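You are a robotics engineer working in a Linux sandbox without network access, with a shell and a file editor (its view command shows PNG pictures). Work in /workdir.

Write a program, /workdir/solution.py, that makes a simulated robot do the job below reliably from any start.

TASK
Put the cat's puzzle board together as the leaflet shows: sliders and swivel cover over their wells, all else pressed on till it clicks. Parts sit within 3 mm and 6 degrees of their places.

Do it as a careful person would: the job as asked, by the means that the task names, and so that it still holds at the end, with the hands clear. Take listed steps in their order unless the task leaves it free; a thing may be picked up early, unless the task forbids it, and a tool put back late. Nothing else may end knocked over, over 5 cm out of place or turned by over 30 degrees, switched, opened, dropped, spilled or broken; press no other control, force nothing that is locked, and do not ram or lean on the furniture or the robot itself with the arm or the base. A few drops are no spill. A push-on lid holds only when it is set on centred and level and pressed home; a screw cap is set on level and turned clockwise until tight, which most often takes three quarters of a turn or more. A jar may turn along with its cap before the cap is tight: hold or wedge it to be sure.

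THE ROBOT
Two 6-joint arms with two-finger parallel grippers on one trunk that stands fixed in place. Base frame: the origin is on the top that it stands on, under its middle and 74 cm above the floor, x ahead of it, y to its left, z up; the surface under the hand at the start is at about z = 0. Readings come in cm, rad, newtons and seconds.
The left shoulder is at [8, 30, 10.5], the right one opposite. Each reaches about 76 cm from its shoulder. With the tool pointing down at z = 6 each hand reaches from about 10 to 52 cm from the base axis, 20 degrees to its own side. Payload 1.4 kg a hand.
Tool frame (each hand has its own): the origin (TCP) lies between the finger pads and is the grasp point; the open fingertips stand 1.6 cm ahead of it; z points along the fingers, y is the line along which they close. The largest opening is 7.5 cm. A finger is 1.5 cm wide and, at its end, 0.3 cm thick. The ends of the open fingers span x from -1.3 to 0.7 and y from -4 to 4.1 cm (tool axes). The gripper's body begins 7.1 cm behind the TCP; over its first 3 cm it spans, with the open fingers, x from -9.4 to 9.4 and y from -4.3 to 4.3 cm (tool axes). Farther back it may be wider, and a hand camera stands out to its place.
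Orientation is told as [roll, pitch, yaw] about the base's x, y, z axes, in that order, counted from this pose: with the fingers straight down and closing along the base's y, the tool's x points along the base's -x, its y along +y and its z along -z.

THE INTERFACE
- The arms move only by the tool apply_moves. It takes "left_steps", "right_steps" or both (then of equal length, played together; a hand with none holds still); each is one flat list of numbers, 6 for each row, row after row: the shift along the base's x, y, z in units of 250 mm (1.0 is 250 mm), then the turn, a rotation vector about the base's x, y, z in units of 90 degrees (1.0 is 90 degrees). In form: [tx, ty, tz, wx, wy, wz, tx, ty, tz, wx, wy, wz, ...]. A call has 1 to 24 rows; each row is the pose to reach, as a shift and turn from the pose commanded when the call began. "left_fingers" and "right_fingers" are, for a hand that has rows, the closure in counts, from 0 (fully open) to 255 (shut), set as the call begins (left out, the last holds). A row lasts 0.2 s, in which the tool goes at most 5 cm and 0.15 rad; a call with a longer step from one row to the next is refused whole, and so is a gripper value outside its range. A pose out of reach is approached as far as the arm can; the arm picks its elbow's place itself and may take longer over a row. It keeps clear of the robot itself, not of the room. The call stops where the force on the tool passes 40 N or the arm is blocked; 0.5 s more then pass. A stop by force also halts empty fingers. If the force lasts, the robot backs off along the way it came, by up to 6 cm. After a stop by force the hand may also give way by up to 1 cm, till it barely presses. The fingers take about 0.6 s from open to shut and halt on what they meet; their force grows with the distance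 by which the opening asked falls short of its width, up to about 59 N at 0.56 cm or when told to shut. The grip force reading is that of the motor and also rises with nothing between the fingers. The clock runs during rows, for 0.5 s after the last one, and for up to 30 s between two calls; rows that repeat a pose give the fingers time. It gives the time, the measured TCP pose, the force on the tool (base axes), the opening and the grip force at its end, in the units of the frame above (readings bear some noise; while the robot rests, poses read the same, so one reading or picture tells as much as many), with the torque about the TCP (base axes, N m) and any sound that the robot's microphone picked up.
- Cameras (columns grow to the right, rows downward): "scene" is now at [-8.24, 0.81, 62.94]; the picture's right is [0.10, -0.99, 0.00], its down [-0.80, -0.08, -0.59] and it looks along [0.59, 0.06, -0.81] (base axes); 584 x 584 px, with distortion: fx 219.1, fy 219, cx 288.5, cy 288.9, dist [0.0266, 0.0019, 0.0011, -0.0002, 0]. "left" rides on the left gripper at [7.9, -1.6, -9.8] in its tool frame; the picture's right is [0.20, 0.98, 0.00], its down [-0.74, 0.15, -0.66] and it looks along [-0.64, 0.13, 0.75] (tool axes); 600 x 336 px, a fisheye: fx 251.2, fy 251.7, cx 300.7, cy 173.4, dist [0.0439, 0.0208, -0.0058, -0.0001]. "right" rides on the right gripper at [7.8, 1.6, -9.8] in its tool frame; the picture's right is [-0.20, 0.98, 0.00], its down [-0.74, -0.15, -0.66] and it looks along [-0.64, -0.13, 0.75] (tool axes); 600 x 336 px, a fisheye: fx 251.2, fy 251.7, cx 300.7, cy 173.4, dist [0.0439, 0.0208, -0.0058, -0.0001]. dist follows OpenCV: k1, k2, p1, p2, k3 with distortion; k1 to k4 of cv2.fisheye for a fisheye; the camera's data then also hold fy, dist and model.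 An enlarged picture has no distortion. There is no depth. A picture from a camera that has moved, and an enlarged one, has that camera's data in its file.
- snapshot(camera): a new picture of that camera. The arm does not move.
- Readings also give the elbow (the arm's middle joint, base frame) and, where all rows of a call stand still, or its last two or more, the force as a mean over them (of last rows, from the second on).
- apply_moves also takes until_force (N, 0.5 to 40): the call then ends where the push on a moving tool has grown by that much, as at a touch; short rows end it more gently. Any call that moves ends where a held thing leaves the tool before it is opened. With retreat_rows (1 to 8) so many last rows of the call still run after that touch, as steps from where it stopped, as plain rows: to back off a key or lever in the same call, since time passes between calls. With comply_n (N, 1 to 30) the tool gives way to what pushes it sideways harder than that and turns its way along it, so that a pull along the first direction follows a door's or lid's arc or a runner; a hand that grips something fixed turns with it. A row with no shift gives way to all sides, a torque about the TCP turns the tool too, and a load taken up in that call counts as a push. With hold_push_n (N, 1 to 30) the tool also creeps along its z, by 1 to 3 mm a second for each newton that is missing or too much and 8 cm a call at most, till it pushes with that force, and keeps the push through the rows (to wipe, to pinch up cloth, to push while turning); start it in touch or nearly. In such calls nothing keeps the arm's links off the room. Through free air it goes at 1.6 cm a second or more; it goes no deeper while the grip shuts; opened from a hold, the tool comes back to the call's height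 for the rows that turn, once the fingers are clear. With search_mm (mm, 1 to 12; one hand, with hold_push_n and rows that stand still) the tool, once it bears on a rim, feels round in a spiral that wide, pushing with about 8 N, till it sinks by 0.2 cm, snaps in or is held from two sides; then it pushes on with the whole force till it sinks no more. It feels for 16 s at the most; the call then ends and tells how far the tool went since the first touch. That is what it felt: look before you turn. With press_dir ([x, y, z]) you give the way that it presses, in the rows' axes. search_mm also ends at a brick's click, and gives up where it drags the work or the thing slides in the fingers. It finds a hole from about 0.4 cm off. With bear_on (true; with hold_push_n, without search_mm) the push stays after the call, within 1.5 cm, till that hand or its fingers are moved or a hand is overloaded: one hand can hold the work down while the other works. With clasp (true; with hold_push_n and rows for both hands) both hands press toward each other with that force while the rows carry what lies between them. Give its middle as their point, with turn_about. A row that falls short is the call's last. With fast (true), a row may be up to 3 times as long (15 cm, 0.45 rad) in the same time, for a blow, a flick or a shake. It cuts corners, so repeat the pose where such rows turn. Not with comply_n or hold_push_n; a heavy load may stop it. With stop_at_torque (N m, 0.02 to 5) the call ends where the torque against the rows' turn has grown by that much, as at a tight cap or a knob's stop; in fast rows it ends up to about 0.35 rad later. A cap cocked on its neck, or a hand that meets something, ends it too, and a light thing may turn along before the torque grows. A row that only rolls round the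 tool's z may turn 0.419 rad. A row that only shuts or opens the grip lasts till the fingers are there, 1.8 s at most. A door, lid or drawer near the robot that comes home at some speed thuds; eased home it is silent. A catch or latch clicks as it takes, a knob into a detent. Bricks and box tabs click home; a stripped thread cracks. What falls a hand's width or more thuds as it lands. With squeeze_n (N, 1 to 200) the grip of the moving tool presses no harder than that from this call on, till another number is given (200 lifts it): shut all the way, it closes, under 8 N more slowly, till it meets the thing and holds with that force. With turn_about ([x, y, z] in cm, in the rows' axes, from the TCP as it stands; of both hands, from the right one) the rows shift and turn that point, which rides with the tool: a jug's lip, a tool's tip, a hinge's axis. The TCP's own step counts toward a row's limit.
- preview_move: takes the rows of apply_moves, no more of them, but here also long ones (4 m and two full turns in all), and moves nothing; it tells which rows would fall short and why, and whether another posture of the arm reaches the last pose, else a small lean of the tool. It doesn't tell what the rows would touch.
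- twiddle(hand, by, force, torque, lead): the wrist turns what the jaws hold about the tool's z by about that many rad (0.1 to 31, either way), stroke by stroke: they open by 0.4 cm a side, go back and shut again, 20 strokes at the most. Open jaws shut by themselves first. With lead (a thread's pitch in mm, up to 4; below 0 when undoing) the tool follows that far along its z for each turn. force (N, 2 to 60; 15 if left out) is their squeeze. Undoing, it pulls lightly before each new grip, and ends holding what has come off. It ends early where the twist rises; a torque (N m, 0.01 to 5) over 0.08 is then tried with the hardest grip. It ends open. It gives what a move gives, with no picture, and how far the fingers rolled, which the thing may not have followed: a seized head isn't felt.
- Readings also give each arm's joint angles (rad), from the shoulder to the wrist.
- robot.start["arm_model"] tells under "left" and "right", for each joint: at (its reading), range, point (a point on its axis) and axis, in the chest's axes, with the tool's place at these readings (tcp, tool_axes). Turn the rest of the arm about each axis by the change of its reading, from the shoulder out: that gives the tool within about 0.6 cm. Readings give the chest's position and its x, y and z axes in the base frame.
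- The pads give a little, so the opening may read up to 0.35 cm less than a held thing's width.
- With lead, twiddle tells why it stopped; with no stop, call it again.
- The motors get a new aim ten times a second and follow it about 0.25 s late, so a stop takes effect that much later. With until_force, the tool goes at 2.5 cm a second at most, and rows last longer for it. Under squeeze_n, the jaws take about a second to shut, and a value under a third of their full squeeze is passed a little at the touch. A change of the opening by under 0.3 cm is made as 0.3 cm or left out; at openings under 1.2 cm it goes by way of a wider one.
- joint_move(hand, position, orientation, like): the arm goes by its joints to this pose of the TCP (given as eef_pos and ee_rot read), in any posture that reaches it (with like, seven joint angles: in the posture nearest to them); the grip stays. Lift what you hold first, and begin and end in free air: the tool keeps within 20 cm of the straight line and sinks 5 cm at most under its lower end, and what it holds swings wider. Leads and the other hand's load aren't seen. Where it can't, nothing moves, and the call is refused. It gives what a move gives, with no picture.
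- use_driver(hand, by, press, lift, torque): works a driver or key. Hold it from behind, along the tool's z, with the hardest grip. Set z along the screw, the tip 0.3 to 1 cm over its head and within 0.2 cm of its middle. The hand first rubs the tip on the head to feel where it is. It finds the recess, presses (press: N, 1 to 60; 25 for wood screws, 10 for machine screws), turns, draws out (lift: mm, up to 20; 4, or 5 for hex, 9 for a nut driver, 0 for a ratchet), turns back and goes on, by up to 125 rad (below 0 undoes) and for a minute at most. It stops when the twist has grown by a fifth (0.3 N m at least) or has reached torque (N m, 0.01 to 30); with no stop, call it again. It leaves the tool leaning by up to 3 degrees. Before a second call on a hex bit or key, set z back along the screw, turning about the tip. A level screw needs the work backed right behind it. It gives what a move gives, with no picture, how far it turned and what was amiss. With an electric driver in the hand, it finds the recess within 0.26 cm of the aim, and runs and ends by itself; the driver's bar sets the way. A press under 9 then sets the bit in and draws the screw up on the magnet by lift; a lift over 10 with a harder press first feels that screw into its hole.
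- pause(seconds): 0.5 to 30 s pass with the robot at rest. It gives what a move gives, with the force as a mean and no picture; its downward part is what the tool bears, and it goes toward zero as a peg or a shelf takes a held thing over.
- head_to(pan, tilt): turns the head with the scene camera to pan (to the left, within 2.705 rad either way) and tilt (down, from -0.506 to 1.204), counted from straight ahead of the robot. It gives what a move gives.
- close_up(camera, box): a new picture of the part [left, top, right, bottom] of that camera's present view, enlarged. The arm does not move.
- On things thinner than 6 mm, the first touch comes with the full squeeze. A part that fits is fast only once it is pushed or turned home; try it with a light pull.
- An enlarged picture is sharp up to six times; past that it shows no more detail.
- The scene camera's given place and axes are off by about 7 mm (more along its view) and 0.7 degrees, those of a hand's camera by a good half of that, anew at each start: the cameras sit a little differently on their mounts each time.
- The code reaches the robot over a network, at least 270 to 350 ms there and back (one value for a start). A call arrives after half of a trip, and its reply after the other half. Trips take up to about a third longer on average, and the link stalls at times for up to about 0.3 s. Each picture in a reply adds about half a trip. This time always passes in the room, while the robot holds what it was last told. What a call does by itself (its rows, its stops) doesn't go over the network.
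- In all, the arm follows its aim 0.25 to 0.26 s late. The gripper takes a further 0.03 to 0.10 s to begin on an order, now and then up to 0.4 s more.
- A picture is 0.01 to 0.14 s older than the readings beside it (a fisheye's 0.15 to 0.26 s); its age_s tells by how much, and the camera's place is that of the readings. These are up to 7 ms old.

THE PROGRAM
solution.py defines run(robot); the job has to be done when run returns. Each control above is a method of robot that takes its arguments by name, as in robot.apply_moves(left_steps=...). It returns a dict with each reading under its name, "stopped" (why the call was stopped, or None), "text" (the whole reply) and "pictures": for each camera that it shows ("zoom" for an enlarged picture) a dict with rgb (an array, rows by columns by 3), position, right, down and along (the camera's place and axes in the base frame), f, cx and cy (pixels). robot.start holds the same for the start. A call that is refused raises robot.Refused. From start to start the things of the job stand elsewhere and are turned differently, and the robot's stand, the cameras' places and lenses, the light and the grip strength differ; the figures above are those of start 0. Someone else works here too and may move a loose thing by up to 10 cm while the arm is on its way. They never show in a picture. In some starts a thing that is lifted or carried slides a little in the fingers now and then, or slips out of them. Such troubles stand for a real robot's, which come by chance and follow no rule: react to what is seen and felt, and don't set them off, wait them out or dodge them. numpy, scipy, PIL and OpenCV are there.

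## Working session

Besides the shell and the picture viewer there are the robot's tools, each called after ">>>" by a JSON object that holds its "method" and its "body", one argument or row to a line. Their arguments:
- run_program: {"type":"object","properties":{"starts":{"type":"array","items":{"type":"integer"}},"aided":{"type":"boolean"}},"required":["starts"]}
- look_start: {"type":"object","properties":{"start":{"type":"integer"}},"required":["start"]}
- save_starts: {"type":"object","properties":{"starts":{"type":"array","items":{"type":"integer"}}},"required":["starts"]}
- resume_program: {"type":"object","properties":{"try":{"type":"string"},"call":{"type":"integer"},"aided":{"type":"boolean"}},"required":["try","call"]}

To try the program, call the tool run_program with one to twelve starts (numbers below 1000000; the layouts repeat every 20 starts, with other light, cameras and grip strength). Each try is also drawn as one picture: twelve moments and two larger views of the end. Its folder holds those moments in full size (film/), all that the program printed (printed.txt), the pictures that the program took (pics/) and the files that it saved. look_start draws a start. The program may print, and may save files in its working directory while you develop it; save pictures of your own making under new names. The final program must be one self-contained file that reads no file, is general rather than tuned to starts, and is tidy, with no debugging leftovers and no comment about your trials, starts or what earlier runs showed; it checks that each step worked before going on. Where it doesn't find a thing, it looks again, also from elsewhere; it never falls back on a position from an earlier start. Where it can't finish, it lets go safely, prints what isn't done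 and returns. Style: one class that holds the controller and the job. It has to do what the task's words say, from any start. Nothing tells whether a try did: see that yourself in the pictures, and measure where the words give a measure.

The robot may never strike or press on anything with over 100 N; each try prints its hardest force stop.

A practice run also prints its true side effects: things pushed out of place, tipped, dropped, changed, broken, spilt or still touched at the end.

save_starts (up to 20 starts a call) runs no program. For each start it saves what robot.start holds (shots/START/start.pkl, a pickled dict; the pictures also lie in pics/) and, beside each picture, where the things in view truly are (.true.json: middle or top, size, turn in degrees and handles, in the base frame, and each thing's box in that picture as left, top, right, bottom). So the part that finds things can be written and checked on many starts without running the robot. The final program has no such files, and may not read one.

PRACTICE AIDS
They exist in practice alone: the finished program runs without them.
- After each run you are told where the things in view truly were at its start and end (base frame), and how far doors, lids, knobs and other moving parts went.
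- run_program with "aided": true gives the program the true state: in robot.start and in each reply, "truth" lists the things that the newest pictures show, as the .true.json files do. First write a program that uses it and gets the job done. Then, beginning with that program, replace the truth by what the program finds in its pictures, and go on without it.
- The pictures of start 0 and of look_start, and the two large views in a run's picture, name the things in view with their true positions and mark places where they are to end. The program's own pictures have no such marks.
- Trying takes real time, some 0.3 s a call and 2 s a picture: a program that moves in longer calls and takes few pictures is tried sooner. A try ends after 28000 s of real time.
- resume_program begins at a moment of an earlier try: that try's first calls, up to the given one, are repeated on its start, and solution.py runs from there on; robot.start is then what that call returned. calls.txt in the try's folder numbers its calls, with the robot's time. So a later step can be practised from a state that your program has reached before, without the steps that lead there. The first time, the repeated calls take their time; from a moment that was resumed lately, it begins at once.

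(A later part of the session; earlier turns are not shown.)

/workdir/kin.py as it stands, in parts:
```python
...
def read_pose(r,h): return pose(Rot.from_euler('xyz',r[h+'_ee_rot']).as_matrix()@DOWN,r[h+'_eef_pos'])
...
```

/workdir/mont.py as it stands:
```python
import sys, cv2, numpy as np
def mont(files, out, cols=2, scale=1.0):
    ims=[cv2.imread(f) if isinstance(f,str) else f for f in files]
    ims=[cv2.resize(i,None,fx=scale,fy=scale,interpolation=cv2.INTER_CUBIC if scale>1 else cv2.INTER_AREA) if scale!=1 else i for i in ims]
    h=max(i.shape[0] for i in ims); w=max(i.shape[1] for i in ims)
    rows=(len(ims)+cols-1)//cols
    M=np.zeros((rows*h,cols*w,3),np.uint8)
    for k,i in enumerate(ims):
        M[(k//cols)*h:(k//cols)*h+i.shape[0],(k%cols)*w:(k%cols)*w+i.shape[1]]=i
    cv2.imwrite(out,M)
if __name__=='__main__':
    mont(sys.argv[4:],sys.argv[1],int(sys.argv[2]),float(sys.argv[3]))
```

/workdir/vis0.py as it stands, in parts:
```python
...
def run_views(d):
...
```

>>> {"method": "run_program", "body": {
  "starts": [6],
  "aided": true
}}

```text
start 6: the program ran to its end; ended at 170 s after 82 calls; force stops 0; side effects: none; picture: runs/006_start6/film.png
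truly, at the start (base frame, cm): cat puzzle base middle [34.9, 3.2, 2.0], turned -90.0 degrees; green slider middle [40.3, -27.8, 2.3], turned 180.0 degrees; green slider middle [33.9, -29.0, 2.3], turned -173.0 degrees; yellow swivel cover middle [27.6, -39.6, 2.1], turned -78.0 degrees; teal treat pot middle [36.6, 31.4, 3.0], turned 163.0 degrees; yellow treat pot middle [25.7, 32.8, 2.9], turned 5.0 degrees; orange treat pot middle [50.2, 42.0, 2.5], turned 76.0 degrees; purple peg middle [46.4, 29.9, 1.7], turned -83.0 degrees; purple peg middle [40.9, 38.3, 1.7], turned 1.0 degrees; purple peg middle [34.1, 38.0, 1.7], turned 102.0 degrees; red stop block middle [51.3, -17.7, 1.7], turned 140.0 degrees; blue tunnel middle [37.2, -38.7, 3.1], turned 102.0 degrees; black pin cap middle [25.8, -30.6, 1.0], turned 82.0 degrees; treat pot board middle [39.0, 32.5, 0.4], turned -90.0 degrees; slider board middle [39.0, -28.5, 0.4], turned -90.0 degrees; cat puzzle leaflet middle [66.5, 1.4, 13.3], turned -87.0 degrees
truly, at the end (base frame, cm): cat puzzle base middle [34.9, 3.2, 2.0], turned -90.0 degrees; green slider middle [40.3, -27.8, 2.3], turned 180.0 degrees; green slider middle [33.9, -29.0, 2.3], turned -173.0 degrees; yellow swivel cover middle [27.6, -39.6, 2.1], turned -78.0 degrees; teal treat pot middle [36.6, 31.4, 3.0], turned 163.0 degrees; yellow treat pot middle [25.7, 32.8, 2.9], turned 5.0 degrees; orange treat pot middle [50.2, 42.0, 2.5], turned 76.0 degrees; purple peg middle [46.4, 29.9, 1.7], turned -83.0 degrees; purple peg middle [40.9, 38.3, 1.7], turned 1.0 degrees; purple peg middle [34.1, 38.0, 1.7], turned 102.0 degrees; red stop block middle [51.3, -17.7, 1.7], turned 140.0 degrees; blue tunnel middle [37.2, -38.7, 3.1], turned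 102.0 degrees; black pin cap middle [25.8, -30.6, 1.0], turned 82.0 degrees; treat pot board middle [39.0, 32.5, 0.4], turned -90.0 degrees; slider board middle [39.0, -28.5, 0.4], turned -90.0 degrees; cat puzzle leaflet middle [66.5, 1.4, 13.3], turned -87.0 degrees
, -0.1] w 7.49 None [] 3.8s
 t 55.2 err [0.12 0.07 0.05] [-0.1  0.1  0. ] F [1.2, 0.2, 0.4] w 7.49 None [] 3.5s
 t 60.1 err [ 0.07 -0.    0.05] [ 0.2 -0.1 -0.3] F [-0.4, -0.2, 0.4] w 7.49 None [] 4.5s
 t 65.9 err [-0.04  0.11 -0.07] [-0.2 -0.1  0.2] F [3.5, -1.4, 0.4] w 7.49 None [] 5.7s
 t 70.0 err [0.   0.06 0.05] [ 0.2 -0.2 -0. ] F [-2.6, -1.2, -3.2] w 7.49 None [] 3.7s
 t 73.4 err [-0.   -0.12 -0.15] [-0.1 -0.1  0.1] F [-1.0, -1.6, -1.2] w 7.49 None [] 2.7s
 t 78.5 err [ 0.02  0.04 -0.05] [ 0.3 -0.3 -0.1] F [1.7, 0.4, 0.9] w 7.49 None [] 4.4s
 t 82.0 err [-0.13 -0.06 -0.08] [-0.4 -0.   0.3] F [-6.0, -0.5, -3.0] w 7.49 None [] 2.9s
 t 84.8 err [0.05 0.17 0.09] [-0.2 -0.2  0.2] F [-2.2, 0.2, 0.0] w 7.49 None [] 3.0s
 t 89.1 err [-0.06  0.01 -0.1 ] [-0.  -0.  -0.3] F [2.5, -2.0, 0.7] w 7.49 None [] 4.1s
 t 94.6 err [ 0.06  0.02 -0.05] [0.1 0.3 0.2] F [2.2, -1.4, -0.1] w 7.49 None [] 4.8s
 t 97.3 err [-0.1   0.03  0.01] [-0.1  0.  -0.4] F [2.1, -3.2, 1.5] w 7.49 None [] 2.2s
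 t 99.9 err [-0.09 -0.01  0.13] [-0.2  0.1 -0.1] F [-0.9, 2.3, -0.8] w 3.69 None [] 1.9s
 t 102.5 err [-0.07 -0.01  0.14] [-0.2  0.1 -0.1] F [0.3, 0.9, -0.2] w 1.61 None [] 2.1s
 t 105.1 err [-0.08  0.01  0.08] [-0.2  0.1  0. ] F [0.3, 0.4, 0.7] w 0.0 None [] 2.2s
 t 108.0 err [-0.06 -0.03  0.08] [-0.2  0.1  0. ] F [0.3, -0.1, -0.3] w 7.49 None [] 2.4s
 t 111.2 err [-0.05  0.17 -0.21] [ 0.4  0.2 -0.2] F [0.1, 0.1, -1.3] w 7.49 None [] 2.7s
 t 117.0 err [ 0.05  0.1  -0.02] [-0.  -0.3 -0.2] F [-3.6, 0.3, -1.2] w 7.49 None [] 5.2s
 t 122.7 err [ 0.15 -0.04 -0.04] [ 0.  -0.  -0.1] F [1.7, 0.1, -0.2] w 7.49 None [] 5.7s
 t 127.3 err [-0.03 -0.04  0.03] [ 0.1  0.2 -0.4] F [-0.4, 0.6, 1.9] w 7.49 None [] 4.6s
 t 131.4 err [-0.18  0.09 -0.06] [-0.1 -0.   0. ] F [-3.2, -0.1, -1.3] w 7.49 None [] 3.6s
 t 135.7 err [-0.01  0.09  0.07] [ 0.2 -0.2 -0.2] F [-5.9, -2.9, -2.0] w 7.49 None [] 2.8s
 t 140.4 err [-0.1  -0.07 -0.07] [-0.1  0.3  0.2] F [4.9, 0.5, 1.8] w 7.49 None [] 3.1s
 t 146.1 err [-0.03  0.07 -0.06] [-0.2  0.4 -0.4] F [3.0, 0.5, 0.6] w 7.49 None [] 4.3s
 t 151.7 err [ 0.02 -0.02 -0.04] [-0.3  0.   0.3] F [2.1, 0.9, 0.3] w 7.49 None [] 5.0s
 t 157.3 err [ 0.04  0.09 -0.04] [ 0.1  0.  -0.4] F [3.3, 1.2, 1.3] w 7.49 None [] 5.3s
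 t 161.8 err [-0.02 -0.01 -0.06] [-0.3  0.3  0.3] F [3.9, -0.7, 0.6] w 7.49 None [] 3.7s
 t 166.6 err [-0.07  0.01 -0.  ] [ 0.1  0.4 -0.4] F [3.6, 1.6, 1.1] w 7.49 None [] 3.8s
 t 170.0 err [0.03 0.03 0.05] [ 0.1 -0.3  0.1] F [-1.4, 0.1, -1.5] w 7.49 None [] 2.7s
```

```bash
cd /workdir; cat > t1.py <<'EOF'
from vis0 import *
from mont import mont
V=run_views('runs/006_start6')
ims=[]
for k,v in enumerate(V):
    if not v.model and 'fingers' not in v.tag:
        im=v.rgb[...,::-1].copy();cv2.putText(im,str(k),(5,30),0,1,(0,0,255),2);ims.append(im)
print(len(ims),[v.f for v in V if not v.model][-1])
mont(ims,'v/a.png',6,0.52)
mont([v.rgb[...,::-1] for v in V if 'fingers' in v.tag][:4],'v/b.png',4,0.7)
EOF
python3 t1.py
```

```text
24 [1219.1 1219.1]
```

View /workdir/v/a.png

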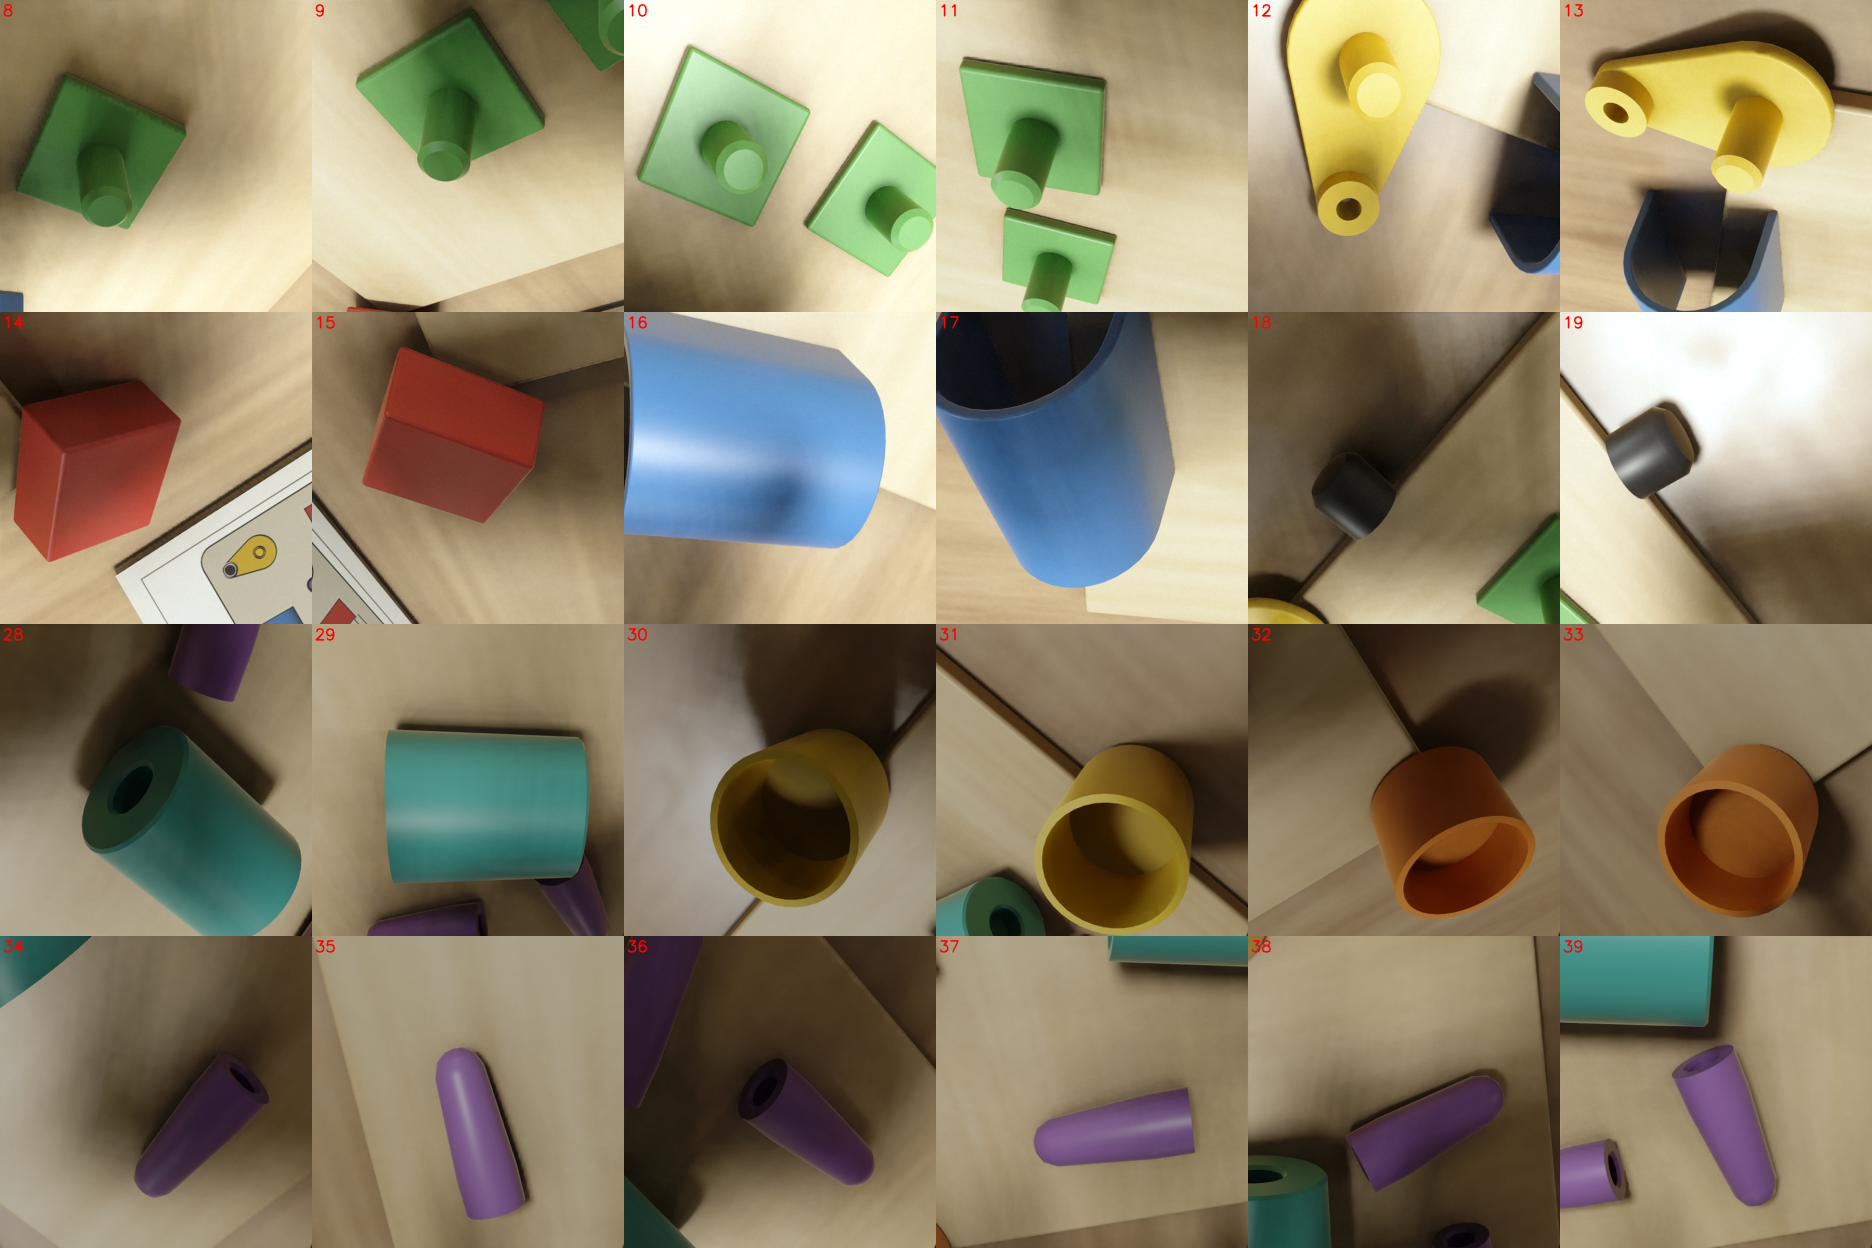

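View /workdir/v/b.png

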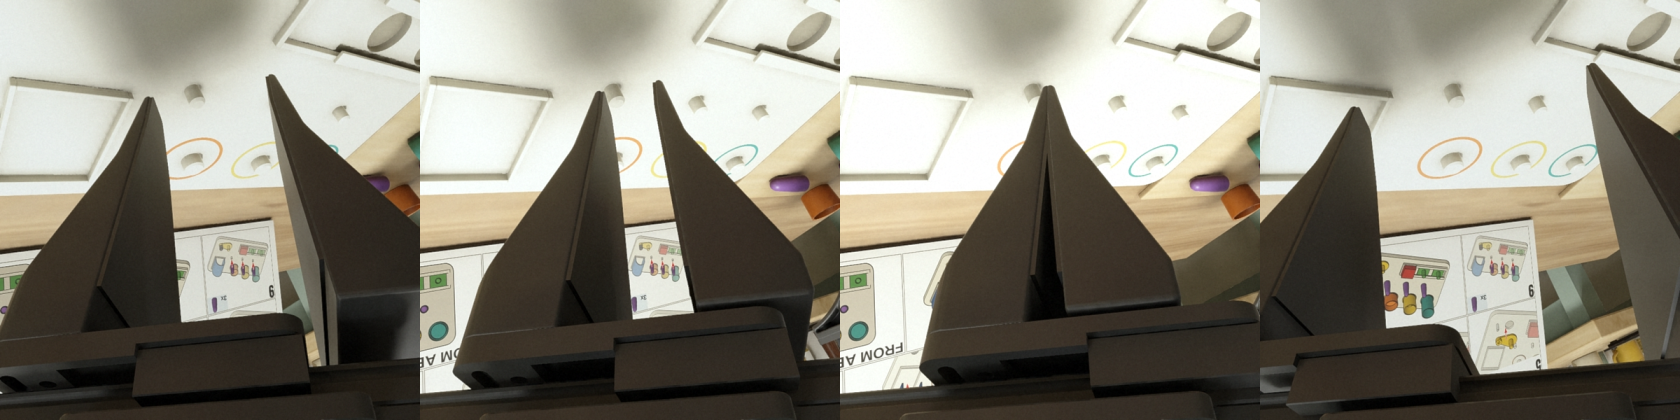

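```bash
cd /workdir; mkdir -p src; cat > src/a_geom.py <<'EOF'
"""Puts the cat's puzzle board together, in the order of its leaflet.

Every part, the base and the fingers have a small solid model, which is fitted to the edges in
the pictures. The base doubles as a calibration target for the arms and the cameras.
Lengths are in cm, poses are 4 x 4 matrices, and a twist is [shift, rotation vector].
"""
from types import SimpleNamespace as Record

import cv2
import numpy as np
from scipy.optimize import least_squares
from scipy.spatial import ConvexHull
from scipy.spatial.transform import Rotation

# ---------------------------------------------------------------- poses

X, Y, Z = np.eye(3)
DOWN = np.diag([-1.0, 1.0, -1.0])
DEG = np.pi / 180


def unit(v):
    return v / (np.linalg.norm(v, axis=-1, keepdims=True) + 1e-12)


def turn(vector):
    return Rotation.from_rotvec(vector).as_matrix()


def turn_of(R):
    return Rotation.from_matrix(R).as_rotvec()


def pose(R=np.eye(3), p=(0, 0, 0)):
    R, p = np.asarray(R, float), np.asarray(p, float)
    T = np.zeros(np.broadcast_shapes(R.shape[:-2], p.shape[:-1]) + (4, 4))
    T[..., :3, :3], T[..., :3, 3], T[..., 3, 3] = R, p, 1
    return T


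def shift(p):
    return pose(p=p)


def inv(T):
    return np.linalg.inv(T)


def apply(T, points):
    return np.asarray(points, float) @ np.swapaxes(T[..., :3, :3], -1, -2) + T[..., None, :3, 3]


def moved(T, twist):
    """T shifted and turned about its own origin, along the outer frame's axes."""
    twist = np.asarray(twist, float)
    return pose(turn(twist[..., 3:]) @ T[..., :3, :3], T[..., :3, 3] + twist[..., :3])


def twist_to(A, B):
    return np.concatenate([B[..., :3, 3] - A[..., :3, 3],
                           turn_of(B[..., :3, :3] @ np.swapaxes(A[..., :3, :3], -1, -2))], -1)


def angle(a, b):
    return np.arccos(np.clip(unit(a) @ unit(b), -1, 1))


def swing(a, b):
    """The least rotation that takes direction a to direction b."""
    return turn(unit(np.cross(a, b)) * angle(a, b))


def spread(shifts, degrees):
    return np.diag(np.r_[np.ones(3) * shifts, np.ones(3) * np.asarray(degrees) * DEG] ** 2)


def recast(R, cov):
    """A twist's covariance along other axes."""
    both = np.kron(np.eye(2), R)
    return both @ cov @ both.T


# ---------------------------------------------------------------- solid models

RIM, CREASE, RING, WELL = range(4)


def circle(radius, z=0.0, at=(0, 0), n=32):
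    a = np.arange(n) * 2 * np.pi / n
    return np.c_[at[0] + radius * np.cos(a), at[1] + radius * np.sin(a), np.full(n, z)]


def lathe(profile, at=(0, 0), n=32):
    return np.vstack([circle(r, z, at, n) for r, z in profile])


def oblong(x0, x1, y0, y1, z):
    return np.array([[x0, y0, z], [x1, y0, z], [x1, y1, z], [x0, y1, z]], float)


def box(x0, x1, y0, y1, z0, z1):
    return np.vstack([oblong(x0, x1, y0, y1, z0), oblong(x0, x1, y0, y1, z1)])


def solid(pieces, loops=(), colour=None):
    """A union of convex pieces (point clouds), with closed lines (points, kind) drawn on it."""
    clouds = list(pieces) + [points for points, _ in loops]
    ends = np.cumsum([len(c) for c in clouds])
    spans = [np.arange(e - len(c), e) for e, c in zip(ends, clouds)]
    points = np.vstack(clouds)
    middle = (points.min(0) + points.max(0)) / 2
    return Record(points=points, middle=middle, colour=colour, pieces=spans[:len(pieces)],
                  radius=np.linalg.norm(points - middle, axis=1).max(),
                  planes=[np.unique(ConvexHull(p).equations.round(4), axis=0) for p in pieces],
                  loops=[(span, kind) for span, (_, kind) in zip(spans[len(pieces):], loops)])


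def blocked(shape, eye, points, grow=0.0):
    """Which of the sight lines from the eye to the points pass through the solid."""
    rays = points - eye
    hit = np.zeros(len(points), bool)
    for span, planes in zip(shape.pieces, shape.planes):
        cloud = shape.points[span]
        centre = cloud.mean(0)
        reach = np.linalg.norm(cloud - centre, axis=1).max() + 2 * abs(grow)
        near = np.flatnonzero(~hit & (np.linalg.norm(np.cross(unit(rays), centre - eye), axis=1) < reach))
        rate = rays[near] @ planes[:, :3].T
        cross = (grow - planes[:, :3] @ eye - planes[:, 3]) / np.where(rate == 0, 1e-12, rate)
        enter = np.where(rate < 0, cross, 0).max(1, initial=0)
        hit[near] = enter < np.where(rate >= 0, cross, 1).min(1, initial=1)
    return hit


def distance(shape, points):
    """How far the points are outside the solid (a little less than that off its corners)."""
    return np.min([(points @ p[:, :3].T + p[:, 3]).max(-1) for p in shape.planes], axis=0)


def contour(shape, eye, step):
    """Points on the edges that are seen from the eye, about a step apart."""
    V, segments = shape.points, []
    for span, planes in zip(shape.pieces, shape.planes):
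        normal = planes[np.argmax(planes[:, :3] @ eye + planes[:, 3]), :3]
        side = unit(np.cross(normal, [0.53, 0.71, 0.46]))
        local = (V[span] - eye) @ np.c_[side, np.cross(normal, side), -normal]
        hull = span[cv2.convexHull(np.float32(local[:, :2] / local[:, 2:]), returnPoints=False).ravel()]
        segments.append((hull, RIM, V[span].mean(0)))
    segments += [(span, kind, V[span].mean(0)) for span, kind in shape.loops]
    i = np.concatenate([s for s, _, _ in segments])
    j = np.concatenate([np.roll(s, -1) for s, _, _ in segments])
    kind = np.concatenate([np.full(len(s), k) for s, k, _ in segments])
    inner = np.vstack([np.tile(c, (len(s), 1)) for s, _, c in segments])
    once = np.sort(np.unique(((V[i] + V[j]) * 50).round(), axis=0, return_index=True)[1])
    i, j, kind, inner = i[once], j[once], kind[once], inner[once]
    length = np.linalg.norm(np.cross(V[j] - V[i], unit(V[i] - eye)), axis=1) + 1e-9
    run = np.cumsum(length)
    marks = np.arange(step / 2, run[-1], step)
    k = np.searchsorted(run, marks)
    i, j, kind, back = i[k], j[k], kind[k], ((run[k] - marks) / length[k])[:, None]
    P = V[i] * back + V[j] * (1 - back)
    out = unit(np.cross(P - eye, V[j] - V[i]))
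    out *= np.where(np.sum(out * (P - inner[k]), 1) < 0, -1, 1)[:, None]
    kind[(kind == RIM) & blocked(shape, eye, eye + 3 * (P + 0.04 * out - eye))] = CREASE
    seen = ~blocked(shape, eye, P - 0.05 * unit(P - eye), -0.015)
    return Record(P=P[seen], out=out[seen], along=unit(V[j] - V[i])[seen], kind=kind[seen],
                  source=(i[seen], j[seen], back[seen]))


EOF
cat > src/c_vis.py <<'EOF'
# ---------------------------------------------------------------- pictures

HUES = {"green": (108, 30), "teal": (172, 22), "blue": (217, 20), "purple": (285, 35),
        "red": (4, 11), "orange": (25, 9), "yellow": (50, 11)}


def likeness(rgb, colour):
    """How strongly white-balanced pixels show a colour; about 1 on a part of that colour."""
    rgb = np.asarray(rgb, np.float32) + 4
    r, g, b = rgb[..., 0], rgb[..., 1], rgb[..., 2]
    if colour == "white":
        return 1 - 2.5 * np.abs(np.log(r / b))
    if colour == "black":
        return 0.8 * np.log(150 / (r + 2 * np.maximum(r - b, 0) + np.abs(g - r)))
    if colour == "wood":
        return 8 * np.log(g / r) + 0.5 * np.log(g / 100) + 1.5
    centre, width = HUES[colour]
    hue = np.arctan2(np.sqrt(3) * (g - b), 2 * r - g - b) / DEG
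    off = np.abs((hue - centre + 180) % 360 - 180) / width
    fullness = np.log(rgb.max(-1) / rgb.min(-1))
    if colour in ("red", "orange", "yellow"):
        fullness = np.maximum(fullness - 0.2, 0) * 0.55
    return np.minimum(2 * fullness, 2.0) * np.exp(-0.7 * off ** 4)


def project(view, C):
    """Pixels of points given in the camera's frame."""
    if view.model == "fisheye":
        r = np.hypot(C[..., 0], C[..., 1]) + 1e-9
        t = np.arctan2(r, C[..., 2])
        xy = C[..., :2] * (t * np.polyval([*view.dist[::-1], 1], np.minimum(t, 1.6) ** 2) / r)[..., None]
    else:
        xy = C[..., :2] / np.maximum(C[..., 2:], 0.1)
        if view.model:
            k1, k2, p1, p2, k3 = view.dist
            x, y = xy[..., 0], xy[..., 1]
            r = x * x + y * y
            gain = 1 + r * (k1 + r * (k2 + r * k3))
            xy = np.stack([x * gain + 2 * p1 * x * y + p2 * (r + 2 * x * x),
                           y * gain + 2 * p2 * x * y + p1 * (r + 2 * y * y)], -1)
    return xy * view.f + view.centre


def pixels(view, points):
    return project(view, apply(inv(view.T), points))


def sample(image, uv):
    flat = np.float32(uv).reshape(-1, 2)
    grid = np.resize(flat, (-(-len(flat) // 1024) or 1, 1024, 2))
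    values = cv2.remap(image, grid, None, cv2.INTER_LINEAR, borderMode=cv2.BORDER_REPLICATE)
    return values.reshape(-1, *image.shape[2:])[:len(flat)].reshape(uv.shape[:-1] + image.shape[2:])


def in_sight(view, points, others, border=4):
    """Which points lie in the picture, with none of the others (solid, pose, margin) before them."""
    C = apply(inv(view.T), points)
    uv = project(view, C)
    ok = (uv > border).all(1) & (uv < np.array(view.image.shape[1::-1]) - 1 - border).all(1)
    ok &= C[:, 2] > 0.45 * np.linalg.norm(C, axis=1)
    for shape, T, margin in others:
        back = inv(T)
        ok[ok] = ~blocked(shape, (back @ view.T)[:3, 3], apply(back, points[ok]), margin)
    return ok


def trace(view, shape, T, others, count):
    """The edges of a solid as the view shows them: pixels, normals and rates of change with the pose."""
    eye = (inv(T) @ view.T)[:3, 3]
    edge = contour(shape, eye, min(12 * shape.radius / count, 0.45))
    W = apply(T, edge.P)
    ok = in_sight(view, W, others)
    W, R = W[ok], T[:3, :3]
    uv = pixels(view, W)
    rate = np.stack([pixels(view, W + 0.01 * axis) - uv for axis in np.eye(3)], -1) / 0.01
    along = unit(np.einsum("nij,nj->ni", rate, edge.along[ok] @ R.T))
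    out = np.einsum("nij,nj->ni", rate, edge.out[ok] @ R.T)
    normal = along[:, ::-1] * [1, -1]
    scale = np.sum(normal * out, 1)
    return Record(P=edge.P[ok], kind=edge.kind[ok], uv=uv, along=along, scale=np.abs(scale),
                  normal=normal * np.sign(scale)[:, None], share=ok.mean() if len(ok) else 0.0,
                  rate=np.concatenate([rate, np.cross((W - T[:3, 3])[:, None], rate)], -1),
                  source=[s[ok] for s in edge.source])


def find_edges(view, edge, colour, reach):
    """For each traced point, the offset along its normal (pixels) and the strength of the edge there."""
    steps = np.arange(-int(2 * reach.max()) - 8, int(2 * reach.max()) + 9) / 2
    line = edge.uv[:, None] + steps[:, None] * edge.normal[:, None]
    rgb = sum(sample(view.image, line + k * edge.along[:, None]) for k in (-1, 0, 1)) / 3

    def beside(a, n):
        return np.roll(a, -n, 1), np.roll(a, n, 1)

    level = rgb.mean(2) + 12
    outer, inner = beside(rgb, 1)
    slope = np.linalg.norm(outer - inner, axis=2)
    strength = np.tanh(4 * slope / level)
    outer, inner = beside(likeness(rgb, colour), 4)
    rim = np.tanh(3 * (inner - outer)) * np.clip(3 * inner, 0, 1) * np.tanh(12 * slope / level)
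    outer, inner = beside(level, 3)
    well = strength * np.tanh(8 * (outer / inner - 1))
    ink = np.minimum(rgb[..., 0], rgb[..., 2])
    half = int(np.clip(0.2 * np.median(edge.scale), 3, 7))
    outer, inner = beside(ink, half)
    valley = outer + inner - 2 * ink
    ring = np.tanh(8 * (np.minimum(outer, inner) - ink) / level)
    kind = edge.kind[:, None]
    peak = np.where(kind == RING, valley, slope)
    score = np.choose(kind, [rim, strength, ring, well])
    after, before = beside(peak, 1)
    score = score * ((peak >= after) & (peak >= before) & (np.abs(steps) <= reach[:, None]))
    best = np.arange(len(score)), np.argmax(score * np.exp(-0.7 * (steps / reach[:, None]) ** 2), 1)
    bend = np.minimum(before[best] - 2 * peak[best] + after[best], -1e-6)
    return steps[best[1]] + np.clip((before[best] - after[best]) / bend / 4, -0.3, 0.3), score[best]


def rough_fit(view, shape, T, cov, others, rounds=5):
    """A random search, narrowed round by round, for the pose whose outline has the right colours."""
    rng = np.random.default_rng(0)
    like = np.clip(likeness(view.image, shape.colour), -0.5, 1)
    grey = np.log(view.image.mean(2) + 10)
    ink = np.log(view.image.max(2) + 10) - np.log(view.image.min(2) + 10)
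    ink = np.clip(8 * (ink - cv2.blur(ink, (13, 13))), 0, 1) * (grey > 4.2)
    start, wide = T, np.linalg.inv(cov)
    for _ in range(rounds):
        edge = trace(view, shape, T, others, 90)
        use = edge.kind != CREASE
        if use.sum() < 8:
            break
        kind, normal = edge.kind[use], edge.normal[use]
        tries = rng.multivariate_normal(np.zeros(6), cov, 700)
        slide = np.einsum("nij,kj->kni", edge.rate[use], tries)
        gap = np.clip(0.5 * slide.std(0).mean(), 1.5, np.clip(0.5 * np.median(edge.scale), 2, 30))
        uv = edge.uv[use] + slide
        score = np.zeros(uv.shape[:2])
        for which, image, gain in ((RIM, like, 2), (WELL, -grey, 4)):
            soft, k = cv2.GaussianBlur(image, (0, 0), gap / 2), kind == which
            score[:, k] = np.tanh(gain * (sample(soft, uv[:, k] - gap * normal[k])
                                          - sample(soft, uv[:, k] + gap * normal[k])))
        score[:, kind == RING] = 4 * sample(cv2.GaussianBlur(ink, (0, 0), gap / 2), uv[:, kind == RING])
        off = tries + twist_to(start, T)
        total = score.mean(1) - 0.004 * np.einsum("ki,ij,kj->k", off, wide, off)
        best = tries[np.argsort(-total)[:35]]
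        T, cov = moved(T, best.mean(0)), 1.3 * np.cov(best.T) + 0.03 * cov
    return T


def fit(view, shape, prior, cov, others=(), start=None, reach=0.4, count=200):
    """Fits a solid's pose to the view's edges, given a prior pose and its covariance.

    The result holds the pose T, its covariance, the information that the picture alone gave,
    the part of the visible outline that matches (match) and the part that is in sight (share).
    """
    T = prior if start is None else start
    held = np.linalg.inv(cov)
    result = Record(T=T, cov=cov, info=np.zeros((6, 6)), match=0.0, share=0.0)
    for stage, narrow in enumerate((1, 0.7, 0.45, 0.3, 0.2, 0.12, 0.12)):
        edge = trace(view, shape, T, others, count)
        firm = edge.kind != CREASE
        if firm.sum() < 8:
            return result
        window = np.clip(reach * narrow * edge.scale, 2.0, 45)
        window[~firm] = np.minimum(window, np.maximum(1.5, 0.1 * edge.scale))[~firm]
        offset, strength = find_edges(view, edge, shape.colour, window)
        weight = strength * (strength > 0.15) * np.where(firm, 1, 0.5 * (stage > 1))
        noise = np.hypot(0.3, 0.012 * edge.scale)
        weight *= min(1, 10 * shape.radius / firm.sum()) / noise ** 2
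        J = np.einsum("ni,nij->nj", edge.normal, edge.rate)
        off, step = twist_to(prior, T), np.zeros(6)
        for _ in range(6):
            miss = offset - J @ step
            w = weight / (1 + (miss / np.maximum(1.5 * noise, 0.25 * window)) ** 2) ** 2
            info = J.T @ (J * w[:, None])
            step = np.linalg.solve(info + held, J.T @ (w * offset) - held @ off)
        T = moved(T, step)
        good = (np.abs(offset - J @ step) < 3 * noise) * np.clip(strength / 0.3, 0, 1)
        result = Record(T=T, cov=np.linalg.inv(info + held), info=info, share=edge.share,
                        match=good[firm].mean(), creases=good[~firm].sum() / max(len(good), 1))
    return result


EOF
cat > dims.py <<'EOF'
# dev: parametrised shapes for measuring
exec(open('/workdir/src/a_geom.py').read());exec(open('/workdir/src/c_vis.py').read())
def rounded(hx,hy,r,z):
    a=np.linspace(0,np.pi/2,7)
    return np.vstack([np.c_[sx*(hx-r)+r*np.cos(a+k*np.pi/2),sy*(hy-r)+r*np.sin(a+k*np.pi/2),0*a+z] for k,(sx,sy) in enumerate(((1,1),(-1,1),(-1,-1),(1,-1)))])
PB=dict(H=1.8,fil=.3,cr=2.4,rr=2.46,wr=1.58,ti=2.27,to=2.62,th=.55,l0=.55,l1=.8,li=1.75,le=-3.2,tl=-15.5,tr=1.47,tw=.35,
        fu=11.7,fv=5.4,fx=2.87,fy=3.82,fw=.3,fh=.55,sr=.8,sh=1.0,pu=-2.,pv=.4,pr=.5,ph=1.1,nu=13.8,nv=-7.2,nr=.35,nh=2.2)
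def base(p):
    p=Record(**p)
    slab=np.vstack([rounded(17-d,11.5-d,p.cr-d,z) for d,z in((p.fil,0),(.3*p.fil,-.3*p.fil),(0,-p.fil),(0,-p.H+p.fil),(p.fil,-p.H))])
    c=-6.8
    B=[box(p.tl-p.tw,p.tr+p.tw,c+p.ti,c+p.to,0,p.th),box(p.tl-p.tw,p.tr+p.tw,c-p.to,c-p.ti,0,p.th),box(p.tl-p.tw,p.tl,c-p.to,c+p.to,0,p.th),box(p.tr,p.tr+p.tw,c-p.to,c+p.to,0,p.th),
       box(p.tl-p.tw,p.le,c+p.li,c+p.to,p.l0,p.l1),box(p.tl-p.tw,p.le,c-p.to,c-p.li,p.l0,p.l1)]
    x0,x1,y0,y1=p.fu-p.fx,p.fu+p.fx,p.fv-p.fy,p.fv+p.fy;w=p.fw
    B+=[box(x0-w,x0,y0-w,y1+w,0,p.fh),box(x1,x1+w,y0-w,y1+w,0,p.fh),box(x0-w,x1+w,y0-w,y0,0,p.fh),box(x0-w,x1+w,y1,y1+w,0,p.fh)]
    st=lambda r,h,at:lathe([(r,0),(r,h-.12),(r-.12,h)],at,20)
    S=[st(p.sr,p.sh,(u,7.2)) for u in(-12.5,-5.5,1.5)]+[st(p.pr,p.ph,(p.pu+k,p.pv)) for k in(-7,0,7)]+[st(p.nr,p.nh,(p.nu,p.nv))]
    L=[(b[4:],CREASE) for b in B]+[(circle(p.rr,0,(u,7.2),48),RING) for u in(-12.5,-5.5,1.5)]+[(circle(p.wr,0,a),WELL) for a in((-12.8,-6.8),(-6.8,-6.8),(9.2,-7.2))]
    return solid([slab]+B+S,L,'white')
def knob(r,ch,z0,at=(0,0),h=3.): return lathe([(r,z0),(r,h-ch),(r-ch,h)],at)
def slider(p):
    p=Record(**p);pl=box(-p.a,p.a,-p.a,p.a,0,p.t);return solid([pl,knob(p.r,p.ch,p.t,h=p.h)],[(pl[4:],CREASE),(circle(p.r-p.ch,p.h),CREASE)],'green')
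def cover(p):
    p=Record(**p);top=np.vstack([circle(p.R,p.t,(-p.d,0),48),circle(p.r0,p.t)])
    return solid([np.vstack([top,top*[1,1,0]]),knob(p.r,p.ch,p.t,(-p.dk,0),p.h),lathe([(p.r1,p.t),(p.r1,p.hh)])],[(circle(p.rh,p.hh),WELL),(circle(p.r1,p.hh),CREASE),(circle(p.r-p.ch,p.h,(-p.dk,0)),CREASE)],'yellow')
def block(p):
    p=Record(**p);b=box(-p.a,p.a,-p.a,p.a,0,p.h);return solid([b],[(b[4:],CREASE)],'red')
def pot(col):
    def f(p):
        p=Record(**p);return solid([lathe([(p.r0-p.ch,0),(p.r0,p.ch),(p.r1,p.h)],n=48)],[(circle(p.r1,p.h,n=48),CREASE),(circle(p.ri,p.h,n=48),CREASE),(circle(p.rh,0),WELL)],col)
    return f
def peg(p):
    p=Record(**p);return solid([lathe([(p.r0,0),(p.r1,p.h1),(p.r2,p.h-.25),(p.r3,p.h)])],[(circle(p.rh,0),WELL)],'purple')
def cap(p):
    p=Record(**p);return solid([lathe([(p.r,0),(p.r,p.h-p.ch),(p.r-p.cw,p.h)])],[],'black')
def tunnel(p):
    p=Record(**p);a=np.linspace(0,np.pi,17)
    arc=lambda r:np.r_[[[r,0]],np.c_[r*np.cos(a),p.h-p.R+r*np.sin(a)],[[-r,0]]]
    o,i=arc(p.R),arc(p.R-p.w);ex=lambda q,y:np.c_[q[:,0],np.full(len(q),y),q[:,1]]
    P=[]
    for k0,k1 in((0,1),(1,5),(5,9),(9,13),(13,17),(17,18)):
        q=np.r_[o[k0:k1+1],i[[k0,k1]]];P.append(np.r_[ex(q,-p.L),ex(q,p.L)])
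    return solid(P,[(ex(np.r_[o,i[::-1]],y),CREASE) for y in(-p.L,p.L)],'blue')
SH={'green_slider':(slider,dict(a=2.2,t=.35,r=.8,ch=.2,h=3.)),'yellow_swivel_cover':(cover,dict(R=2.25,d=4.6,r0=1.05,t=.35,r=.8,ch=.2,dk=4.6,h=3.,r1=1.,hh=1.,rh=.4)),
 'red_stop_block':(block,dict(a=2.2,h=2.2)),'blue_tunnel':(tunnel,dict(R=2.8,h=5.4,w=.3,L=3.75)),'black_pin_cap':(cap,dict(r=1.03,h=2.,ch=.3,cw=.3)),
 'purple_peg':(peg,dict(r0=1.03,r1=.72,h1=4.5,r2=.52,r3=.15,h=5.2,rh=.55)),
 'teal_treat_pot':(pot('teal'),dict(r0=2.2,r1=2.3,ch=.1,ri=2.05,rh=.85,h=6.)),'yellow_treat_pot':(pot('yellow'),dict(r0=2.2,r1=2.3,ch=.1,ri=2.05,rh=.85,h=4.7)),'orange_treat_pot':(pot('orange'),dict(r0=2.2,r1=2.3,ch=.1,ri=2.05,rh=.85,h=3.4))}
PF=dict(z0=1.6,x0=.6,x1=-.5,t0=.25,z1=-.6,x2=.65,x3=-2.2,t1=.6,z2=-6.3,x4=.7,x5=-7.,t2=2.8)
def fingers(p,w):
    p=Record(**p);P=[]
    tip=np.r_[oblong(p.x1,p.x0,0,p.t0,p.z0),oblong(p.x3,p.x2,0,p.t1,p.z1)];root=np.r_[tip[4:],oblong(p.x5,p.x4,0,p.t2,p.z2)]
    return solid([(q+[0,w/2,0])*[1,s,1] for s in(-1,1) for q in(tip,root)],[],'black')
def up(v):
    return Record(image=cv2.GaussianBlur(v.rgb.astype('f'),(0,0),.7),T=v.T.copy(),Tread=v.T,f=v.f,centre=v.c,dist=v.dist,model=v.model,tag=v.tag,cam=v.cam,r=v.r,rgb=v.rgb)
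def overlay(v,shape,T,others=(),im=None,count=200):
    im=np.ascontiguousarray(np.clip(v.image,0,255).astype(np.uint8)[...,::-1]) if im is None else im;e=trace(v,shape,T,others,count)
    for p,k in zip(e.uv,e.kind):cv2.circle(im,(int(p[0]*16),int(p[1]*16)),14,[(255,0,255),(255,255,0),(0,0,255),(0,255,0)][k],-1,cv2.LINE_AA,4)
    return im
def adjust(make,par,items,fixed=(),sig=.15,win=.12,rounds=4,others=lambda v:[]):
    """items: list of Record(views,T,cov); joint fit of the dimensions and the poses"""
    keys=[k for k in par if k not in fixed];p0=dict(par)
    for it in range(rounds):
        n=len(keys);N=n+6*len(items);H=np.zeros((N,N));g=np.zeros(N);res=[]
        for m,item in enumerate(items):
            arg=getattr(item,'arg',());sh=make(par,*arg);dV=np.stack([(make({**par,k:par[k]+1e-3},*arg).points-sh.points)/1e-3 for k in keys],-1)
            for v in item.views:
                e=trace(v,sh,item.T,others(v),300)
                if len(e.P)<5:continue
                off,st=find_edges(v,e,sh.colour,np.maximum(1.5,win*(1.5-it/rounds)*e.scale))
                i,j,b=e.source;dP=dV[i]*b[...,None]+dV[j]*(1-b[...,None]);Jp=np.einsum('ni,nij->nj',e.normal,e.rate)
                Jf=np.zeros((len(off),N));Jf[:,:n]=np.einsum('nj,njk->nk',Jp[:,:3]@item.T[:3,:3],dP);Jf[:,n+6*m:n+6*m+6]=Jp
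                noise=np.hypot(.3,.015*e.scale);w=st*(st>.15)/noise**2/(1+(off/noise/2)**2);H+=Jf.T@(Jf*w[:,None]);g+=Jf.T@(w*off);res+=list(off[st>.15]/e.scale[st>.15])
            s=slice(n+6*m,n+6*m+6);ic=np.linalg.inv(item.cov);H[s,s]+=ic;g[s]-=ic@twist_to(item.T0,item.T)
        H[:n,:n]+=np.eye(n)/sig**2;g[:n]-=np.array([par[k]-p0[k] for k in keys])/sig**2
        d=np.linalg.solve(H,g)
        for k,x in zip(keys,d):par[k]+=x
        for m,item in enumerate(items):item.T=moved(item.T,d[n+6*m:n+6*m+6])
    print({k:round(float(x),2) for k,x in par.items()},'res %.3f'%np.median(np.abs(res)))
EOF
cat > ba2.py <<'EOF'
import vis0,pickle
from mont import mont
from dims import *
V=[up(v) for v in vis0.run_views('runs/005_start14')];_,TC=pickle.load(open('ba1.pkl','rb'))
items=[]
for v,T in zip(V,TC):
    T[:3,3]*=1.0034;v.T=np.eye(4);v.tool=inv(v.Tread)@vis0.read_pose(v.r,v.cam)
    items.append(Record(views=[v],T=T,T0=T,cov=spread(.1,.3)))
F=fingers(PF,7.5)
adjust(base,PB,items,fixed=('H',),win=.2,rounds=6,others=lambda v:[(F,v.tool,.7)])
adjust(base,PB,items,win=.1,rounds=4,others=lambda v:[(F,v.tool,.7)])
pickle.dump(PB,open('PB.pkl','wb'))
B=base(PB)
mont([overlay(it.views[0],B,it.T,[(F,it.views[0].tool,.7)],count=1200) for it in [i for i in items if not i.views[0].model][1:7]],'v/a.png',3)
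EOF
time python3 ba2.py
```

```text
{'H': 1.8, 'fil': 0.17, 'cr': 2.51, 'rr': 2.47, 'wr': 1.58, 'ti': 2.27, 'to': 2.64, 'th': 0.55, 'l0': 0.81, 'l1': 0.82, 'li': 1.76, 'le': -3.19, 'tl': -15.62, 'tr': 1.52, 'tw': 0.38, 'fu': 11.71, 'fv': 5.09, 'fx': 3.01, 'fy': 3.96, 'fw': 0.0, 'fh': 0.51, 'sr': 0.79, 'sh': 1.05, 'pu': -2.0, 'pv': 0.39, 'pr': 0.48, 'ph': 1.16, 'nu': 13.78, 'nv': -7.23, 'nr': 0.38, 'nh': 2.21} res 0.013
{'H': 0.89, 'fil': 0.17, 'cr': 2.51, 'rr': 2.47, 'wr': 1.58, 'ti': 2.27, 'to': 2.64, 'th': 0.54, 'l0': 0.82, 'l1': 0.83, 'li': 1.76, 'le': -3.18, 'tl': -15.62, 'tr': 1.52, 'tw': 0.39, 'fu': 11.7, 'fv': 5.08, 'fx': 3.01, 'fy': 3.96, 'fw': 0.01, 'fh': 0.51, 'sr': 0.79, 'sh': 1.06, 'pu': -2.0, 'pv': 0.39, 'pr': 0.48, 'ph': 1.16, 'nu': 13.78, 'nv': -7.22, 'nr': 0.38, 'nh': 2.21} res 0.013
real	1m11.732s
user	1m49.029s
sys	0m0.721s
```

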